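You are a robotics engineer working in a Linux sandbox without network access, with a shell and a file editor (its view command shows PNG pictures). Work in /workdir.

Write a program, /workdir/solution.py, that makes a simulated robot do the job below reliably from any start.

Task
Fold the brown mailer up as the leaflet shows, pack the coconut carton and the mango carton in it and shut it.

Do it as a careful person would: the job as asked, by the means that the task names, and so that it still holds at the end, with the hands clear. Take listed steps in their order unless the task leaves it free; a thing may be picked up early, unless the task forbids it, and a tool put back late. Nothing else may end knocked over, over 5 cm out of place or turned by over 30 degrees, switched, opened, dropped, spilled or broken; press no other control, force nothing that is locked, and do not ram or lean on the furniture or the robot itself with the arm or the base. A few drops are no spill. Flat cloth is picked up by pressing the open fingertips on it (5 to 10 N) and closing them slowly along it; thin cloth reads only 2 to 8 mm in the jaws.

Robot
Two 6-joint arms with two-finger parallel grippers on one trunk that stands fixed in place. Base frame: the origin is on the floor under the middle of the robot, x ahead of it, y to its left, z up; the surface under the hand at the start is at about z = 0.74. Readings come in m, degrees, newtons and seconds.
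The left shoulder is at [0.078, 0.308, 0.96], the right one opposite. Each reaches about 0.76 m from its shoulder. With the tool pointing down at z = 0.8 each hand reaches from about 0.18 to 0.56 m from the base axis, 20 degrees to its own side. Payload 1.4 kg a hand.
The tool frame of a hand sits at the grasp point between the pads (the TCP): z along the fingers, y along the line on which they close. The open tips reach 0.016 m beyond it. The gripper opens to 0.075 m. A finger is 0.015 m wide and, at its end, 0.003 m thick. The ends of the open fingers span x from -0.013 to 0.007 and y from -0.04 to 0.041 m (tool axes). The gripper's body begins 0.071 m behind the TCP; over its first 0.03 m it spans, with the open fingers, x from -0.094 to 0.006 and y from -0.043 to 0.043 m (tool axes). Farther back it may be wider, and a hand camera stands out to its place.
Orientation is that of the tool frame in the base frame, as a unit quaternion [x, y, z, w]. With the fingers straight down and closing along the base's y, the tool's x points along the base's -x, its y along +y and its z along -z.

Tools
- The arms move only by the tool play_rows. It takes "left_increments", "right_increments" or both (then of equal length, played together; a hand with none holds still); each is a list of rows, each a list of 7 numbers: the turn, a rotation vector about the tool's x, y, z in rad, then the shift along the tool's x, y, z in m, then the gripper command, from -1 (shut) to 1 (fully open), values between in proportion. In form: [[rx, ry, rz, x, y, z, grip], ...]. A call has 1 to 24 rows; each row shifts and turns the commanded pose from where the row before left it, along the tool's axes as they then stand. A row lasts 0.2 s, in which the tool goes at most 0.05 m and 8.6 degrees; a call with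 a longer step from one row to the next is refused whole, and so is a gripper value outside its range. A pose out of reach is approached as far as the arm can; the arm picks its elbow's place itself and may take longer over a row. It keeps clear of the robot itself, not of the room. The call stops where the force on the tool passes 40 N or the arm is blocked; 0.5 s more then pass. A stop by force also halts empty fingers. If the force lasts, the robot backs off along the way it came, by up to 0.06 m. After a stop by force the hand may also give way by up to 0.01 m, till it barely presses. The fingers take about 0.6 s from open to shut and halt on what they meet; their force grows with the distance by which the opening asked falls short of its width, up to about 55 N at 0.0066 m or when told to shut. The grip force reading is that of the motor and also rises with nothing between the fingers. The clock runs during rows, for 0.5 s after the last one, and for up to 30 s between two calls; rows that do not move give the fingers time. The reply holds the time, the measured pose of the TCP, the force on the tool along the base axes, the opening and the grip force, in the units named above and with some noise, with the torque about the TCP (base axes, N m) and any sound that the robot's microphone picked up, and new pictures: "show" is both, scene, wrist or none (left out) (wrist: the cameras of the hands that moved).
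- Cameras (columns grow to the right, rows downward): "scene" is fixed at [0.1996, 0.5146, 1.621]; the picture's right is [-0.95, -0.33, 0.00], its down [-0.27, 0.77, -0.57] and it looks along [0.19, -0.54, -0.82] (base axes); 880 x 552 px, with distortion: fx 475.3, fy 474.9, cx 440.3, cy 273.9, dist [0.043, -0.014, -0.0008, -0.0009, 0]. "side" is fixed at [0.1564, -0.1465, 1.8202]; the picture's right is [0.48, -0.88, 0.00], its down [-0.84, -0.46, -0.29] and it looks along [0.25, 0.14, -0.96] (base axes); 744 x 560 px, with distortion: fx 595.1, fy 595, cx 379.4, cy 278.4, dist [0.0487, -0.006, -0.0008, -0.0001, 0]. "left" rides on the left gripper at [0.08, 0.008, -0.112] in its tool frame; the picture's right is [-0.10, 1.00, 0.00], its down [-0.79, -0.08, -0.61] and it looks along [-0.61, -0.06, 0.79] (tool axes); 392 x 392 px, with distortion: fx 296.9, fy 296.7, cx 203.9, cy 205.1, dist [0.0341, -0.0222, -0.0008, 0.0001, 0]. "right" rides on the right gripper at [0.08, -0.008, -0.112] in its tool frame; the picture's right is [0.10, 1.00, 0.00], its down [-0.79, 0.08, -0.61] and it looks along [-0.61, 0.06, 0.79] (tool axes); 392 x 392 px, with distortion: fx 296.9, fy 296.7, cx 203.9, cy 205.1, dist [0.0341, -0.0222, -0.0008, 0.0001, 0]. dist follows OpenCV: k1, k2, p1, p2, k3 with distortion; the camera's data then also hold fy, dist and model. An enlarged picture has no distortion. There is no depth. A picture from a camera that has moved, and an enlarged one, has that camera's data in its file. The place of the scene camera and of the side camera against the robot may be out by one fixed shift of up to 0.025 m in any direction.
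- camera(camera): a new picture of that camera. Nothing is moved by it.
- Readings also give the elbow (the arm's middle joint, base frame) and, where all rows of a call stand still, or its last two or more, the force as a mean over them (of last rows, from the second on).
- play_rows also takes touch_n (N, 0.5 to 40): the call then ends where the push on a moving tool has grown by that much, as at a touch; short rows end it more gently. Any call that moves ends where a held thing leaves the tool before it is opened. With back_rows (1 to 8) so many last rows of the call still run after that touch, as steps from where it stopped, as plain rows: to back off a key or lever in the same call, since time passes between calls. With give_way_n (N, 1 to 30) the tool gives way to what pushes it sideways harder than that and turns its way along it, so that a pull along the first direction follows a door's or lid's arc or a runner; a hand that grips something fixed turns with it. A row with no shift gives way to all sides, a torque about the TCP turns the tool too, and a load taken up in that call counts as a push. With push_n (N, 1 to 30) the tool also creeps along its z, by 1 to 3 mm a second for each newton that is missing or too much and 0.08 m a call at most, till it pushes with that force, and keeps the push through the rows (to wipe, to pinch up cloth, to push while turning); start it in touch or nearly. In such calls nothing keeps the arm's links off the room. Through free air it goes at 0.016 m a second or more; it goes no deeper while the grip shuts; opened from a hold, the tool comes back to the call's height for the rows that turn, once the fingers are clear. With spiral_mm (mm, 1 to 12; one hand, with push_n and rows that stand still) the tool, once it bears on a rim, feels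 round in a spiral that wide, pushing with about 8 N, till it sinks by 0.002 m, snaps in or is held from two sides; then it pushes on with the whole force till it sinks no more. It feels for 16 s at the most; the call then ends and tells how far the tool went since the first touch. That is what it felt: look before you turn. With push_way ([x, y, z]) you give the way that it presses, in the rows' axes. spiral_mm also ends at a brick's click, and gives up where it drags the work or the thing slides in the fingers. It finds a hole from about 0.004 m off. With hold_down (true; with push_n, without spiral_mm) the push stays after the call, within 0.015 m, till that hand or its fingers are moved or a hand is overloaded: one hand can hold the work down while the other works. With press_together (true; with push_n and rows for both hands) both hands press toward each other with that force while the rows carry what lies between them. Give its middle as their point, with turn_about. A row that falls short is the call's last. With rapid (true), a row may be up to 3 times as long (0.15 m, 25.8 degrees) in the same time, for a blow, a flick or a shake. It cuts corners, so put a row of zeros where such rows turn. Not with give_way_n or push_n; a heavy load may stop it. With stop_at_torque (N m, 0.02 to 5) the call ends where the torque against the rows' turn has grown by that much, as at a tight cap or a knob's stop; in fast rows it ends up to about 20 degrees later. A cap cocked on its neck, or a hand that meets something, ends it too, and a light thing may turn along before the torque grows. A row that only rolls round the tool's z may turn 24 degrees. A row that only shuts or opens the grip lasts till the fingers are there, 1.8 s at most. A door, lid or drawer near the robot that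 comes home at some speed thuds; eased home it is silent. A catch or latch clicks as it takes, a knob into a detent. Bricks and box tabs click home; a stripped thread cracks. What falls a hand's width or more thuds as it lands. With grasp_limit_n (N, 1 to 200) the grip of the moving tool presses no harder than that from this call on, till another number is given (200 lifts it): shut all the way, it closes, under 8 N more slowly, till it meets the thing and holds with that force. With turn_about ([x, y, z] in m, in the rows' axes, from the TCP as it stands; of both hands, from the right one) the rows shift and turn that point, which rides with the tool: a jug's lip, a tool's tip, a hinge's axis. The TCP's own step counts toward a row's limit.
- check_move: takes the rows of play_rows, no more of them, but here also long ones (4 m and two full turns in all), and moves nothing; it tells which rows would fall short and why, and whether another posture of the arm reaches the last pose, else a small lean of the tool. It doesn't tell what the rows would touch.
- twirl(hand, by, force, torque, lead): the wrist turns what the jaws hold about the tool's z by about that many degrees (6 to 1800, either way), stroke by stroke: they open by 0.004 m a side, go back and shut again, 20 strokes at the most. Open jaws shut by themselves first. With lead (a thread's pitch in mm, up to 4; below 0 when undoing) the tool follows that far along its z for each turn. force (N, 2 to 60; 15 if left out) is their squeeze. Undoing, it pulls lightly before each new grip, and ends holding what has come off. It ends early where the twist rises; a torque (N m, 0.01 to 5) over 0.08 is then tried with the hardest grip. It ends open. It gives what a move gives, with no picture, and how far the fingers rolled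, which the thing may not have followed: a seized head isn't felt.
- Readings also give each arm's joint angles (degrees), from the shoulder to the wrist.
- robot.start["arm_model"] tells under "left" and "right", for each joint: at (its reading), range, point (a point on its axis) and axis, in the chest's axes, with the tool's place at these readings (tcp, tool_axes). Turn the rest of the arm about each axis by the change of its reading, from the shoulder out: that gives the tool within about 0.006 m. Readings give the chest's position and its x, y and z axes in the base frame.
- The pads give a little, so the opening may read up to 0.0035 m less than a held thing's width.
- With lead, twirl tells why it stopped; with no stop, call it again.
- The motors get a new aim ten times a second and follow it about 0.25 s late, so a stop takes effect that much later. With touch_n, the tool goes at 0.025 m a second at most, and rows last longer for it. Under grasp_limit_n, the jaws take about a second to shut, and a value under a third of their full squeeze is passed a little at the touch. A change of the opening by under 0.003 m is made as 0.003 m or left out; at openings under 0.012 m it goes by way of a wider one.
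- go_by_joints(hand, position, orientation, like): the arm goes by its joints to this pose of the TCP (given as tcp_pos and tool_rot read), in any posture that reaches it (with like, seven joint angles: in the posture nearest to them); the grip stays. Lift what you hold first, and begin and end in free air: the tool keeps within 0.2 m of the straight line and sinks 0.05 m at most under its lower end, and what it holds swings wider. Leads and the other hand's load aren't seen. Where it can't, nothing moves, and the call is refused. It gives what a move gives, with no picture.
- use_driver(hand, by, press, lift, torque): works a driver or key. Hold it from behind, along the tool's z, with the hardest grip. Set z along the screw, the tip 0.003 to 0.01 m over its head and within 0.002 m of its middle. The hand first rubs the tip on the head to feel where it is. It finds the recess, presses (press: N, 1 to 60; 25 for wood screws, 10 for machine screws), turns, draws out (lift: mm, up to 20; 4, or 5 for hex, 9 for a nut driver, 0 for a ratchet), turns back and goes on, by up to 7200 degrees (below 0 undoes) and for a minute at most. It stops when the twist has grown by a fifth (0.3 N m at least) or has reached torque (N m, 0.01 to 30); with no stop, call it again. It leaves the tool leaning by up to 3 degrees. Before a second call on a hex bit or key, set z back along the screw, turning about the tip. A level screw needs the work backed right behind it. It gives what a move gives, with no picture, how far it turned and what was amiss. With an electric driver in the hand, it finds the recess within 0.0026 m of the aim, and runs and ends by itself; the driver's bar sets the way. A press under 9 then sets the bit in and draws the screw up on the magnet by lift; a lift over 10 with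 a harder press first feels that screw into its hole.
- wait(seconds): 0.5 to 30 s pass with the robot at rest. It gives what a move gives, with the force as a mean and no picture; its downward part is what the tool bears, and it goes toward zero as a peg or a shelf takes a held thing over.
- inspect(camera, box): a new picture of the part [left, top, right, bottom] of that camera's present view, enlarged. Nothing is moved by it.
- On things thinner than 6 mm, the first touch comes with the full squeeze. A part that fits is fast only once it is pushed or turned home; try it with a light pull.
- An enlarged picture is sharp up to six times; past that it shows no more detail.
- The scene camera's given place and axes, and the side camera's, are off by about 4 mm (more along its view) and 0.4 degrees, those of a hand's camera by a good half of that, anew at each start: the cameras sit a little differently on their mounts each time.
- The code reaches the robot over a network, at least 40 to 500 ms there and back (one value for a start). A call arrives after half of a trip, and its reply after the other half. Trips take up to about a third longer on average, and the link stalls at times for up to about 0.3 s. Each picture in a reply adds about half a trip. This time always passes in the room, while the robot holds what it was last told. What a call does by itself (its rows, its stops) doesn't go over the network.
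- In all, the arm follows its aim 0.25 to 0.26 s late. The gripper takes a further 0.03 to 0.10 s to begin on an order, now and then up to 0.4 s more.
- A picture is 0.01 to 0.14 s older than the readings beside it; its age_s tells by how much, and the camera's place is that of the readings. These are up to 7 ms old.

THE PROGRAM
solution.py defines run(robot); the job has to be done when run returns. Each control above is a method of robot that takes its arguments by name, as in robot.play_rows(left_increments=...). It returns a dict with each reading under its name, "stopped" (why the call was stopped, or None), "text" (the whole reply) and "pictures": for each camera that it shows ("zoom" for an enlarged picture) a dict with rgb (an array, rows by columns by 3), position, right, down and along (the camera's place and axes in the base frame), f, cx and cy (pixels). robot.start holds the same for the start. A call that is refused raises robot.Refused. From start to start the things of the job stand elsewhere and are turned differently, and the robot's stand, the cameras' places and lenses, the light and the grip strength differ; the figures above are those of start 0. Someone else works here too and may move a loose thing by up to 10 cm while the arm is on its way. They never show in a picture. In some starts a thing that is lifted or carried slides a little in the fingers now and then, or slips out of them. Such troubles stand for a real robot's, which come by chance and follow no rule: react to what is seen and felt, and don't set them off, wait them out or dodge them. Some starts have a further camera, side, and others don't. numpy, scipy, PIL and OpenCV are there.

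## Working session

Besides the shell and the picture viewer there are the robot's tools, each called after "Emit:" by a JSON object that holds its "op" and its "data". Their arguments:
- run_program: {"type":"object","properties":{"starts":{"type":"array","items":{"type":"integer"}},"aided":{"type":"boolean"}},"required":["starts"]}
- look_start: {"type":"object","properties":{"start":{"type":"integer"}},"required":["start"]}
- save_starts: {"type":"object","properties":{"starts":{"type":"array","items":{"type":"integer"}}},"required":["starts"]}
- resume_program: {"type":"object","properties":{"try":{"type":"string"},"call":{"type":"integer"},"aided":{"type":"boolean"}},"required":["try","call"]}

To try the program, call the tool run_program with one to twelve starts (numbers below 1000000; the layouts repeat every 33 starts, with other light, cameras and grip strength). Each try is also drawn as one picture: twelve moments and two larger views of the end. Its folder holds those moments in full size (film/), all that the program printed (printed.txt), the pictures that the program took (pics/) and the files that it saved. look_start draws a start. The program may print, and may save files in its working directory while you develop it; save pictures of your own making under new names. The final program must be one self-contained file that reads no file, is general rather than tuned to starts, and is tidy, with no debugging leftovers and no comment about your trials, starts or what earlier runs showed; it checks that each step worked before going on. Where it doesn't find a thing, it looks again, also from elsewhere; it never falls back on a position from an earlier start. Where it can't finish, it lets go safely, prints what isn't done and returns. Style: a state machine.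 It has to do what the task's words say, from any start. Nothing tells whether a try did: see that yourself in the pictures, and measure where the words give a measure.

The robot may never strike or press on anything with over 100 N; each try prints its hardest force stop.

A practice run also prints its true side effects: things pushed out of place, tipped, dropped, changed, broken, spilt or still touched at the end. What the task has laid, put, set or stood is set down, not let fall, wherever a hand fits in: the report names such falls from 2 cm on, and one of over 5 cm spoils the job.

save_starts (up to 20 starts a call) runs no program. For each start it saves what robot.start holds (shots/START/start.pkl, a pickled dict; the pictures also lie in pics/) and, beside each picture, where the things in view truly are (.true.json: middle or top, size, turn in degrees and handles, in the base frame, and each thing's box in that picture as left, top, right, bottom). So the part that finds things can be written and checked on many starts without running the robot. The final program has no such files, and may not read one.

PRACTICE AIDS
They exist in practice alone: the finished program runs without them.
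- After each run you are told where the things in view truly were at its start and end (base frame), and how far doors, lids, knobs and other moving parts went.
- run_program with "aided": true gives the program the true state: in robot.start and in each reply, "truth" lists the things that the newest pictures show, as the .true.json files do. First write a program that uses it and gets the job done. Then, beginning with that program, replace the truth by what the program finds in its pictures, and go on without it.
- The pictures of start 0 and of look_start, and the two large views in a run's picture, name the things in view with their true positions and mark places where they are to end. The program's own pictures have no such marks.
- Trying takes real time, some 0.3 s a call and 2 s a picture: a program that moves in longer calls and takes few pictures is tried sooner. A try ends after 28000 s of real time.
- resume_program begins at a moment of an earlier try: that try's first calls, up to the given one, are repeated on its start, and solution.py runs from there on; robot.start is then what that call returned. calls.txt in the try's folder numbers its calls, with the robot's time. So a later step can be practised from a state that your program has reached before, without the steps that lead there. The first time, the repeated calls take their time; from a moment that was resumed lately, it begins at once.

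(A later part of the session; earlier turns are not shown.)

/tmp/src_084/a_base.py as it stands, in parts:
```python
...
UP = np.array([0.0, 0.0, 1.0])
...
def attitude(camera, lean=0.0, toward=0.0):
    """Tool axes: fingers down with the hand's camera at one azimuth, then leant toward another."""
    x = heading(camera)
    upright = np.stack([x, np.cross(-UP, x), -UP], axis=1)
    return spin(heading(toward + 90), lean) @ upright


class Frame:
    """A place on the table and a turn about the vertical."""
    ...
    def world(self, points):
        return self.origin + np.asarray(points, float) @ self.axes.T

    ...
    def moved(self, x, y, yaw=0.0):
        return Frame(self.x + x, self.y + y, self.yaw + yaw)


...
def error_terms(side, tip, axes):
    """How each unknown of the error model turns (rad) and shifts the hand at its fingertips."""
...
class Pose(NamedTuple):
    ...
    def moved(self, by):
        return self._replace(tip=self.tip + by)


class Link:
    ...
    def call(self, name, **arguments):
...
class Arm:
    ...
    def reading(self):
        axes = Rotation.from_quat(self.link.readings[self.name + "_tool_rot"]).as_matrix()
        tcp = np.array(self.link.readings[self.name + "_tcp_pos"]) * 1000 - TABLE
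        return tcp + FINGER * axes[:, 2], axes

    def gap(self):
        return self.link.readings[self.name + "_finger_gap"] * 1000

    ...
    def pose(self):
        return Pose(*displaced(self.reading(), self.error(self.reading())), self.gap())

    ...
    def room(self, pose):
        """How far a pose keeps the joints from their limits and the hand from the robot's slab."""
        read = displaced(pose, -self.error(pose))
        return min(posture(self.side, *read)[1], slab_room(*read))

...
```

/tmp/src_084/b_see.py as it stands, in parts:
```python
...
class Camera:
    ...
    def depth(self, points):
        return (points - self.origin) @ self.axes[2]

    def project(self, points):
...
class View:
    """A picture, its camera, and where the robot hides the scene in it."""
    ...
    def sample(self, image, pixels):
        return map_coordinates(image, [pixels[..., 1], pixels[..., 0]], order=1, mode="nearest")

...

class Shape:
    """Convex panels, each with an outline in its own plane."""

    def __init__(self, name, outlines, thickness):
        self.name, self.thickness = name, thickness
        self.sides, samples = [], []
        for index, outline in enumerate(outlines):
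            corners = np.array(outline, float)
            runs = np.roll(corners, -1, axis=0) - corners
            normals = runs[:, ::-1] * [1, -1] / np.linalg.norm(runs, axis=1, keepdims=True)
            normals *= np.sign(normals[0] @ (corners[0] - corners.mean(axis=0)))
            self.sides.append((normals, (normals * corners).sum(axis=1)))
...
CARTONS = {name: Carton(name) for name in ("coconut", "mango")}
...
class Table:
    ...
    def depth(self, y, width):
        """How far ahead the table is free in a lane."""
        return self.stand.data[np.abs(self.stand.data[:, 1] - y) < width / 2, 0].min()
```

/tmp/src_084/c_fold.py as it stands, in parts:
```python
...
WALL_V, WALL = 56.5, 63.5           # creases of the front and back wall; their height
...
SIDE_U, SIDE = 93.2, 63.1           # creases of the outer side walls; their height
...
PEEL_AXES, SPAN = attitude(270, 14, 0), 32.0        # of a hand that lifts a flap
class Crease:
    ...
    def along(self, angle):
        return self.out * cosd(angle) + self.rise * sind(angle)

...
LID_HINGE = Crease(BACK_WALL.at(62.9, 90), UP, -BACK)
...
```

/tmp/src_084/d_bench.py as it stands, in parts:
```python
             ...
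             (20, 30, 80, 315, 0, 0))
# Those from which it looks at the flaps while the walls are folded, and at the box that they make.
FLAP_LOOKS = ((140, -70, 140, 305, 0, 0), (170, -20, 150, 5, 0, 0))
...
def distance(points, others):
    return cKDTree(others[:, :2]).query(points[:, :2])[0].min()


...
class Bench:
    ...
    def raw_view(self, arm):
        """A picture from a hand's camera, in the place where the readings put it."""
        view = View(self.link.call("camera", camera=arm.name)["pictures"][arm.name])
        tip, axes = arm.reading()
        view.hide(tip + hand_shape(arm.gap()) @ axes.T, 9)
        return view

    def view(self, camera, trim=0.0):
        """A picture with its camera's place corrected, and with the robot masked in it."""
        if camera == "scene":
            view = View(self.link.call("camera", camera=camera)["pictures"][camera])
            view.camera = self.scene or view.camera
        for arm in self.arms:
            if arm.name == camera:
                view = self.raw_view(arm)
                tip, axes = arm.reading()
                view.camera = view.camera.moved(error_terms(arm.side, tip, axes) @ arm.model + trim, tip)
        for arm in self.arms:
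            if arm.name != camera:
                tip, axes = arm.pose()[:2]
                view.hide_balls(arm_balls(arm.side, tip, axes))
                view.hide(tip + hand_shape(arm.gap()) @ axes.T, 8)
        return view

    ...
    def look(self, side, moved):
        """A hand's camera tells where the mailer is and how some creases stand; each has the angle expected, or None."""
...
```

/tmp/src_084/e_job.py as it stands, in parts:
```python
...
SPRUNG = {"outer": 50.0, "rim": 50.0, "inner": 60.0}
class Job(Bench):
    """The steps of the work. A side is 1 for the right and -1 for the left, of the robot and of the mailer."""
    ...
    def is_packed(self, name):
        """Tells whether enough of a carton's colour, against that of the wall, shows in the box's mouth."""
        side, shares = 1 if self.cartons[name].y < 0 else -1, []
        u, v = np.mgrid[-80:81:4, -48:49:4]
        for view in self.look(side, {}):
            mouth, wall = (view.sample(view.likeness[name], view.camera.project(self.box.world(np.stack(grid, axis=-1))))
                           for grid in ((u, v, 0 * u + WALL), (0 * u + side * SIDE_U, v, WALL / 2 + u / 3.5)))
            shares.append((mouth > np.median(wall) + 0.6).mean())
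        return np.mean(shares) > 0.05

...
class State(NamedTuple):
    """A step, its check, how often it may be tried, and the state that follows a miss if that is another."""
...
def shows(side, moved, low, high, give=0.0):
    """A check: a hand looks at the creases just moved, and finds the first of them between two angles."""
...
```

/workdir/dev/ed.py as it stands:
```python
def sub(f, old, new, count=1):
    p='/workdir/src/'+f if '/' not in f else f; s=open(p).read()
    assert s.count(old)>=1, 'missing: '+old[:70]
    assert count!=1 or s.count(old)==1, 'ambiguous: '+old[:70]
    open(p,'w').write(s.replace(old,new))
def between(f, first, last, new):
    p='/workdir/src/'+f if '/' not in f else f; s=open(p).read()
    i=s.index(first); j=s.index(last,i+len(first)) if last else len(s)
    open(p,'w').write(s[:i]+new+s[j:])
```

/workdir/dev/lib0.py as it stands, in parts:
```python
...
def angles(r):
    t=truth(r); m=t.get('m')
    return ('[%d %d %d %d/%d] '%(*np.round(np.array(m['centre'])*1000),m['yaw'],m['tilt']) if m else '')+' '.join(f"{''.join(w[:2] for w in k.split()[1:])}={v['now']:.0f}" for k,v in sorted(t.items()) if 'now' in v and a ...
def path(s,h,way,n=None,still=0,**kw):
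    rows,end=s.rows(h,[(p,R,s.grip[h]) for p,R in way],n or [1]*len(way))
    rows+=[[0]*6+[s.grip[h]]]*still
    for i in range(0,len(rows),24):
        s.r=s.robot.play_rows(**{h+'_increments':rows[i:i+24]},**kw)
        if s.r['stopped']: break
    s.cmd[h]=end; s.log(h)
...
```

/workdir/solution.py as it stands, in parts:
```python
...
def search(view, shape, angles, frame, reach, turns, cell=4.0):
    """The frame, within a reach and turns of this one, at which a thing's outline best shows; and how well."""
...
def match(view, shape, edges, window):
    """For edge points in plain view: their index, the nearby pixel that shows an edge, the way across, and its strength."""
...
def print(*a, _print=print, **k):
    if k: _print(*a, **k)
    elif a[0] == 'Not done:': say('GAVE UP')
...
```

```bash
cd /workdir && cat runs/086*/log.txt | cut -c1-170
```

```text
#183 422s r tip 29 -105 103 |e 5 -2 3 |F -2 1 -0 |g 50 |O -2 -0 23  [388 5 1 -90/0] feR=9 front=11
#184 424s r tip 24 -102 18 |e 0 0 -1 |F -0 1 2 |g 50 |O -2 -0 23  
#185 426s r tip 23 -103 11 |e -1 -0 -0 |F 0 1 2 |g 50 |O -1 -0 23  
#186 428s r tip 20 -81 31 |e -4 2 -1 |F -0 -6 -3 |g 50 |O -2 -1 23  [388 5 1 -90/0] feR=9 front=30
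#187 430s r tip 20 -61 51 |e -4 2 -2 |F 1 -6 0 |g 40 |O -3 -0 23  [389 5 1 -90/0] feR=9 front=61
#188 433s r tip 21 -32 57 |e -3 5 -1 |F 1 -5 -0 |g 29 |O -1 -0 23  [390 5 1 -90/0] feR=9 front=99
#189 434s r tip 21 -29 56 |e -3 -19 9 |F -0 -6 2 |g 29 |O -2 0 23  [390 5 1 -90/0] feR=9 front=103
#190 436s r tip 21 -27 55 |e -3 -17 8 |F 1 -7 4 |g 29 |O -3 0 24  [390 5 2 -90/0] feR=9 front=105
#191 436s r tip 21 -22 54 |e -3 -13 7 |F 2 -7 3 |g 29 |O -2 0 24  [390 5 2 -90/0] feR=8 front=111
#192 438s r tip 21 -19 53 |e -3 -9 6 |F 1 -6 4 |g 29 |O -2 -1 24  [390 5 2 -90/0] feR=7 front=115 outR=-2
#193 439s r tip 21 -16 51 |e -3 -6 4 |F 0 -4 3 |g 29 |O -2 1 22  [390 5 1 -90/0] feR=2 front=120
#194 440s r tip 21 -12 50 |e -3 -3 2 |F 0 -4 2 |g 29 |O -2 0 24  [390 5 1 -90/0] front=124
snap s6 [390 5 1 -90/0] front=125
#196 441s r tip 21 -8 47 |e -3 1 -0 |F 0 -5 2 |g 29 |O -2 -1 25  [390 5 1 -90/0] front=130
#197 442s r tip 21 -5 45 |e -3 5 -2 |F 2 -5 2 |g 29 |O -1 -0 24  [390 5 1 -90/0] front=134
#198 443s r tip 22 -4 44 |e -2 -9 13 |F 1 -6 5 |g 29 |O -2 1 23  [390 5 1 -90/0] feL=-2 front=136
snap s9 [390 5 1 -90/0] feL=-3 feR=-2 front=136
#200 445s r tip 21 -2 42 |e -3 -7 11 |F 3 -6 7 |g 29 |O -2 -0 23  [390 5 1 -90/0] feL=-7 feR=-7 front=139
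#201 446s r tip 21 0 39 |e -3 -5 8 |F 4 -7 10 |g 29 |O -1 -0 23  [390 5 1 -90/0] feL=-15 feR=-16 front=143
#202 447s r tip 21 2 36 |e -3 -3 5 |F 4 -7 14 |g 29 |O -2 -0 22  [390 5 1 -90/0] feL=-23 feR=-24 front=146
#203 448s r tip 21 3 34 |e -3 -2 3 |F 4 -6 13 |g 29 |O -2 0 24  [390 5 1 -90/0] feL=-30 feR=-31 front=148
#204 449s r tip 21 4 31 |e -3 -1 0 |F 5 -6 15 |g 29 |O -2 -1 25  [390 5 1 -90/0] feL=-43 feR=-44 front=151
#206 460s r tip 21 -53 55 |e -3 1 -2 |F -1 2 -1 |g 35 |O -2 -0 24  [390 5 1 -90/0] feL=-30 feR=-30 front=92
#207 461s r tip 41 -50 109 |e -8 8 1 |F -1 -0 -2 |g 35 |O -3 -1 23  
```

```bash
cd /workdir && cp /tmp/solution_084.py solution.py && grep -h -o "TROUBLE [a-z' ]*" runs/07[5-9]*/log.txt runs/08[0-2]*/log.txt | sort | uniq -c | sort -rn | head -20; python - <<'E'
import glob,re,numpy as np
for d in sorted(glob.glob('/workdir/runs/07[5-9]*')+glob.glob('/workdir/runs/08[0-2]*')):
    try: L=open(d+'/full.txt').read().split('\n')
    except: continue
    last=None; st=''
    for l in L:
        m=re.match(r'(\d+) \w',l)
        if m and not l.startswith('#'): st=m[1]
        m=re.search(r'^#(\d+) (\d+)s (.) tip (-?\d+) (-?\d+) (-?\d+).*\[(\d+) (-?\d+) (-?\d+) (-?\d+)/',l)
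        if m:
            p=np.array([int(m[7]),int(m[8])]); z=int(m[6])
            if last is not None and np.linalg.norm(p-last[0])>25 and (st not in('1','6') or (z>45 and last[1]>45 and abs(int(m[1])-last[2])<=2 and st=='1' and last[3]>45)): print(d[-11:],'state',st,'#',m[1],last[0],p,'z',last[1],z)
            last=(p,z,int(m[1]),last[1] if last else 99)
E
python - <<'E'
import glob,pickle,json,re
import numpy as np
# carton positions seen in the pictures' truth files, if any
print(glob.glob('/workdir/runs/082_start22/pics/*')[:6])
E
```

```text
     16 TROUBLE the mango carton isn't in the hand 
      9 TROUBLE stopped in row 
      5 TROUBLE something is in the left hand's way 
      5 TROUBLE 
      2 TROUBLE the mango carton is out of reach 
      2 TROUBLE the mailer isn't to be seen where it was 
      2 TROUBLE the coconut carton isn't in the hand 
      2 TROUBLE something is in the right hand's way 
077_start13 state 15 # 441 [398   1] [435 -71] z 89 218
078_start13 state 18 # 540 [398  -7] [398 -80] z 150 126
078_start13 state 19 # 553 [398 -80] [398 -50] z 40 41
078_start13 state 19 # 554 [398 -50] [394  -7] z 41 40
078_start13 state 19 # 569 [399 -11] [388  85] z 150 122
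078_start13 state 19 # 577 [388  85] [376  16] z 94 65
['/workdir/runs/082_start22/pics/222_right.json', '/workdir/runs/082_start22/pics/687_left.png', '/workdir/runs/082_start22/pics/390_left.json', '/workdir/runs/082_start22/pics/028_right.json', '/workdir/runs/082_start22/pics/152_left.json', '/workdir/runs/082_start22/pics/751_right.png']
```

```bash
cd /workdir && awk 'length>120{print FILENAME": "FNR": "$0}' src/*.py | sed 's#src/##'
```

```text
a_base.py: 304:         return next((pose.moved(by * inward) for by in range(0, 200, 10) if self.room(pose.moved(by * inward)) > 7), pose)
a_base.py: 347:             self.link.call("go_by_joints", hand=self.name, position=((tip - FINGER * axes[:, 2] + TABLE) / 1000).tolist(),
a_base.py: 414:                             for azimuth, radius, z, opening, *turn in np.linspace(first, last, parts + 2)[1:-1]] + [pose],
b_see.py: 96:         self.likeness = {"mailer": 3 * green - red - blue, "coconut": blue - red, "mango": red - blue + (green - blue) / 2}
b_see.py: 251: CREASE_RANGE = {"front": (0, 112), "back": (0, 112), "lid": (-45, 97), "tuck": (-12, 130), "outer": (0, 97), "rim": (0, 97),
b_see.py: 316:         local = self.points + np.where(foot[:, None], (np.sign(facing)[:, None] * UP - self.normals) * self.thickness / 2,
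b_see.py: 319:         return Edges(self.owner[seen], local[seen], (origins + np.einsum("nij,nj->ni", axes, local))[seen], outward[seen],
b_see.py: 379:     spots = frame.origin + cell * np.stack([*np.mgrid[-half:half + 1, -half:half + 1], np.zeros((2 * half + 1,) * 2)], -1)
b_see.py: 403:     """For edge points in plain view: their index, the nearby pixel that shows an edge, the way across, and its strength."""
b_see.py: 461:     """The mailer's frame and angles, near those expected save for the creases just moved; and the share of edges that agree."""
b_see.py: 477:             inner, outer = (view.camera.project(edges.points + by * edges.outward + shifts[:, None]) for by in (-3.5, 3.5))
b_see.py: 478:             hue, light = (view.sample(image, inner) - view.sample(image, outer) for image in (view.cardness, view.light))
c_fold.py: 134:             poses = [self.pose(crease.at(radius, 0, -level - lift), PEEL_AXES, SPAN, crease.out) for radius, lift in way]
d_bench.py: 8: HIGH_LOOKS = ((110, 0, 150, 270, 0, 0), (60, -70, 110, 0, 12, 270), (130, 0, 110, 315, 30, 330), (20, 10, 120, 280, 0, 0))
d_bench.py: 10:              (90, 30, 70, 270, 40, 275), (215, 0, 60, 270, 12, 0), (130, 0, 80, 270, 60, 345), (80, 0, 70, 270, 25, 270),
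d_bench.py: 20: HAND_BOXES = np.array([((-94, -50, -220), (30, 50, -45)), ((-50, -48, -45), (7, 48, 0)), ((6, -25, -160), (104, 25, -115))])
d_bench.py: 192:         self.station = Frame(np.clip(min(max(378, self.table.near + 95), self.table.depth(0, 160) - 294), 355, 402), 0, -90)
d_bench.py: 283:                        arm.room(Pose(spot.origin + 55 * UP, attitude(spot.yaw))), *(distance(outline, other) - 50 for other in others))
d_bench.py: 387:         """A hand's camera tells where the mailer is and how some creases stand; each has the angle expected, or None."""
d_bench.py: 396:                 others = [read_mailer(views, place, guess, list(moved)) for place in mailer_places(views, self.box, guess)]
e_job.py: 155:         hand.arm.follow([pose(angle, np.interp(angle, (over * 0.7, over), (0, 1))) for angle in arc(over, over * 0.5)], step=8)
e_job.py: 177:             axes = attitude(np.interp(angle, (30, 150), (205, 250)), 17, np.interp(angle, (0, 90, 150), (295, 355, 385)))
e_job.py: 226:         hand.arm.stroke([pose(each, np.interp(each, (4, 20), (28, 35)), 1.0) for each in arc(max(outer, 4), over, 6)], 5, 10)
e_job.py: 228:         hand.arm.follow([pose(each, np.interp(each, (40, over), (8, 30)), 0) for each in arc(over - 6, 36, 10)], step=15)
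e_job.py: 297:             reach = np.interp(angle, (105, 128, 165, 190), (45, 26, 26, 45))    # near its foot, the wall's top bends first
e_job.py: 308:         self.angles |= {(name, side): angle for name, angle in SPRUNG.items()} | {("back", 0): 45.0 if side > 0 else 89.5}
e_job.py: 378:             mouth, wall = (view.sample(view.likeness[name], view.camera.project(self.box.world(np.stack(grid, axis=-1))))
e_job.py: 386:         """One finger pushes the wing round, low down, where the lid stands firm; the jaws then pinch it toward the lid."""
e_job.py: 433:             return np.interp(tuck, (76, 112), (0, 4.5)) * LID_HINGE.along(lid + tuck + 90) + 2 * LID_HINGE.along(lid + 90)
e_job.py: 507:             partial(Job.turn_front_ear, side=side), shows(side, {("front ear", side): 90, ("front", 0): None}, 74, 125, 4), 4),
e_job.py: 527:     "bend the front wall": State(Job.bend_front_wall, shows(1, {("front", 0): 89, ("front ear", 1): -12}, 87, 105, 1), 4),
e_job.py: 536:     "roll in the right side": State(partial(Job.roll_side, side=1), partial(Job.side_stands, side=1), 3, "raise the back wall"),
e_job.py: 539:     **{f"pack the {name} carton": State(partial(Job.pack, name=name), partial(Job.is_packed, name=name), 5) for name in CARTONS},
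```

```bash
cd /workdir && python - <<'E'
import sys,ast,glob; sys.path.insert(0,'dev')
from ed import *
def tree():
    t=ast.parse(''.join(open(f).read() for f in sorted(glob.glob('src/*.py'))))
    for n in ast.walk(t):
        if isinstance(n,(ast.FunctionDef,ast.ClassDef,ast.Module)) and ast.get_docstring(n): n.body=n.body[1:]
    return ast.dump(t)
before=tree()
def br(f,left,right,indent):
    sub(f,left+' '+right,left+'\n'+' '*indent+right)
br('a_base.py','for by in range(0, 200, 10)','if self.room(pose.moved(by * inward)) > 7), pose)',21)
br('a_base.py','"go_by_joints", hand=self.name,','position=',27)
sub('a_base.py','''                            for azimuth, radius, z, opening, *turn in np.linspace(first, last, parts + 2)[1:-1]] + [pose],
                           step, rest)''','''                            for azimuth, radius, z, opening, *turn in np.linspace(first, last, parts + 2)[1:-1]]
                           + [pose], step, rest)''')
br('b_see.py','"coconut": blue - red,','"mango": red',25)
between('b_see.py','CREASE_RANGE = ','\n\n\nclass Shape','''CREASE_RANGE = {"front": (0, 112), "back": (0, 112), "lid": (-45, 97), "tuck": (-12, 130),
                "outer": (0, 97), "rim": (0, 97), "inner": (-12, 115),
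                "front ear": (-60, 140), "back ear": (-15, 140), "wing": (-15, 130)}''')
br('b_see.py','np.where(foot[:, None],','(np.sign(facing)[:, None] * UP',39)
sub('b_see.py','''[seen], outward[seen],
                     np.isinf(gap[seen]))''','''[seen],
                     outward[seen], np.isinf(gap[seen]))''')
br('b_see.py','np.mgrid[-half:half + 1, -half:half + 1],','np.zeros(',44)
sub('b_see.py','For edge points in plain view: their index, the nearby pixel that shows an edge, the way across, and its strength.','For edge points in plain view: their index, the nearby pixel of an edge, the way across it, its strength.')
sub('b_see.py',"The mailer's frame and angles, near those expected save for the creases just moved; and the share of edges that agree.","The mailer's frame and angles, near those given save for the creases just moved; and how well they agree.")
br('b_see.py','edges.outward + shifts[:, None])','for by in',28)
br('b_see.py','view.sample(image, outer)','for image in',26)
br('c_fold.py','PEEL_AXES, SPAN, crease.out)','for radius, lift in way]',21)
between('d_bench.py','HIGH_LOOKS = ','# Those from which','''HIGH_LOOKS = ((110, 0, 150, 270, 0, 0), (60, -70, 110, 0, 12, 270), (130, 0, 110, 315, 30, 330),
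              (20, 10, 120, 280, 0, 0))
LOW_LOOKS = ((30, -90, 70, 0, 12, 270), (40, -10, 70, 0, 15, 270), (100, -50, 60, 0, 45, 0),
             (130, 85, 60, 270, 12, 0), (90, 30, 70, 270, 40, 275), (215, 0, 60, 270, 12, 0),
             (130, 0, 80, 270, 60, 345), (80, 0, 70, 270, 25, 270), (20, 30, 80, 315, 0, 0))
''')
br('d_bench.py','((-50, -48, -45), (7, 48, 0)),','((6, -25',23)
sub('d_bench.py','HAND_BOXES = ','# Boxes round the open hand, from its fingertips in tool axes: body, fingers, camera.\nHAND_BOXES = ')
br('d_bench.py','attitude(spot.yaw))),','*(distance(',23)
sub('d_bench.py',"A hand's camera tells where the mailer is and how some creases stand; each has the angle expected, or None.","A hand's camera tells where the mailer is and how the moved creases stand (given as expected, or None).")
br('d_bench.py','guess, list(moved))','for place in mailer_places',26)
br('e_job.py','(over * 0.7, over), (0, 1)))','for angle in',25)
br('e_job.py','(205, 250)), 17,','np.interp(angle, (0, 90, 150)',28)
br('e_job.py','(28, 35)), 1.0)','for each in',25)
br('e_job.py','(8, 30)), 0)','for each in',25)
sub('e_job.py','''            reach = np.interp(angle, (105, 128, 165, 190), (45, 26, 26, 45))    # near its foot, the wall's top bends first
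''','''            # Pushed near its foot, the inner wall bends the wall's top first.
            reach = np.interp(angle, (105, 128, 165, 190), (45, 26, 26, 45))
''')
sub('e_job.py',"One finger pushes the wing round, low down, where the lid stands firm; the jaws then pinch it toward the lid.","One finger pushes the wing round low down, where the lid stands firm; the jaws then pinch it to the lid.")
sub('e_job.py','''            return np.interp(tuck, (76, 112), (0, 4.5)) * LID_HINGE.along(lid + tuck + 90) + 2 * LID_HINGE.along(lid + 90)''',
'''            return (np.interp(tuck, (76, 112), (0, 4.5)) * LID_HINGE.along(lid + tuck + 90)
                    + 2 * LID_HINGE.along(lid + 90))''')
br('e_job.py','partial(Job.turn_front_ear, side=side),','shows(',12)
sub('e_job.py','"bend the front wall": State(Job.bend_front_wall,','"bend the front wall": State(\n        Job.bend_front_wall,')
sub('e_job.py','"roll in the right side": State(partial','"roll in the right side": State(\n        partial')
br('e_job.py','partial(Job.is_packed, name=name), 5)','for name in CARTONS}',7)
assert tree()==before; print('same code')
# small equivalent rewrites
sub('d_bench.py','''        self.station = Frame(np.clip(min(max(378, self.table.near + 95), self.table.depth(0, 160) - 294), 355, 402), 0, -90)
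''','''        nearest, farthest = max(378, self.table.near + 95), self.table.depth(0, 160) - 294
        self.station = Frame(np.clip(min(nearest, farthest), 355, 402), 0, -90)
''')
sub('e_job.py','''        self.angles |= {(name, side): angle for name, angle in SPRUNG.items()} | {("back", 0): 45.0 if side > 0 else 89.5}
''','''        self.angles |= {(name, side): angle for name, angle in SPRUNG.items()}
        self.angles["back", 0] = 45.0 if side > 0 else 89.5
''')
sub('e_job.py','''        for view in self.look(side, {}):
            mouth, wall = (view.sample(view.likeness[name], view.camera.project(self.box.world(np.stack(grid, axis=-1))))
                           for grid in ((u, v, 0 * u + WALL), (0 * u + side * SIDE_U, v, WALL / 2 + u / 3.5)))
''','''        grids = np.stack([u, v, 0 * u + WALL], -1), np.stack([0 * u + side * SIDE_U, v, WALL / 2 + u / 3.5], -1)
        for view in self.look(side, {}):
            mouth, wall = (view.sample(view.likeness[name], view.camera.project(self.box.world(grid)))
                           for grid in grids)
''')
between('d_bench.py','''        if camera == "scene":
            view = View(''','''                tip, axes = arm.pose()[:2]''','''        bearer = {arm.name: arm for arm in self.arms}.get(camera)
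        if bearer:
            view, (tip, axes) = self.raw_view(bearer), bearer.reading()
            view.camera = view.camera.moved(error_terms(bearer.side, tip, axes) @ bearer.model + trim, tip)
        else:
            view = View(self.link.call("camera", camera=camera)["pictures"][camera])
            view.camera = self.scene or view.camera
        for arm in self.arms:
            if arm is not bearer:
''')
E
awk 'length>120{print FILENAME": "FNR": "$0}' src/*.py; sed -n '/def raw_view/,/def blank_sightings/p' src/d_bench.py; python dev/build.py /tmp/none.py && python dev/dry.py | tail -3; cat src/*.py > solution.py; grep -n -i -E "trial|start [0-9]|run [0-9]|debug|todo|earlier|truth|open\(|pickle" solution.py; wc solution.py
```

```text
same code
    def raw_view(self, arm):
        """A picture from a hand's camera, in the place where the readings put it."""
        view = View(self.link.call("camera", camera=arm.name)["pictures"][arm.name])
        tip, axes = arm.reading()
        view.hide(tip + hand_shape(arm.gap()) @ axes.T, 9)
        return view

    def view(self, camera, trim=0.0):
        """A picture with its camera's place corrected, and with the robot masked in it."""
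        bearer = {arm.name: arm for arm in self.arms}.get(camera)
        if bearer:
            view, (tip, axes) = self.raw_view(bearer), bearer.reading()
            view.camera = view.camera.moved(error_terms(bearer.side, tip, axes) @ bearer.model + trim, tip)
        else:
            view = View(self.link.call("camera", camera=camera)["pictures"][camera])
            view.camera = self.scene or view.camera
        for arm in self.arms:
            if arm is not bearer:
                tip, axes = arm.pose()[:2]
                view.hide_balls(arm_balls(arm.side, tip, axes))
                view.hide(tip + hand_shape(arm.gap()) @ axes.T, 8)
        return view

    def overview(self):
        for arm in self.arms:
            self.aside(arm)
        return self.view("scene")

    def blank_sightings(self, view):
DONE 874s 

calls 384 time 887
  2136  12819 106273 solution.py
```

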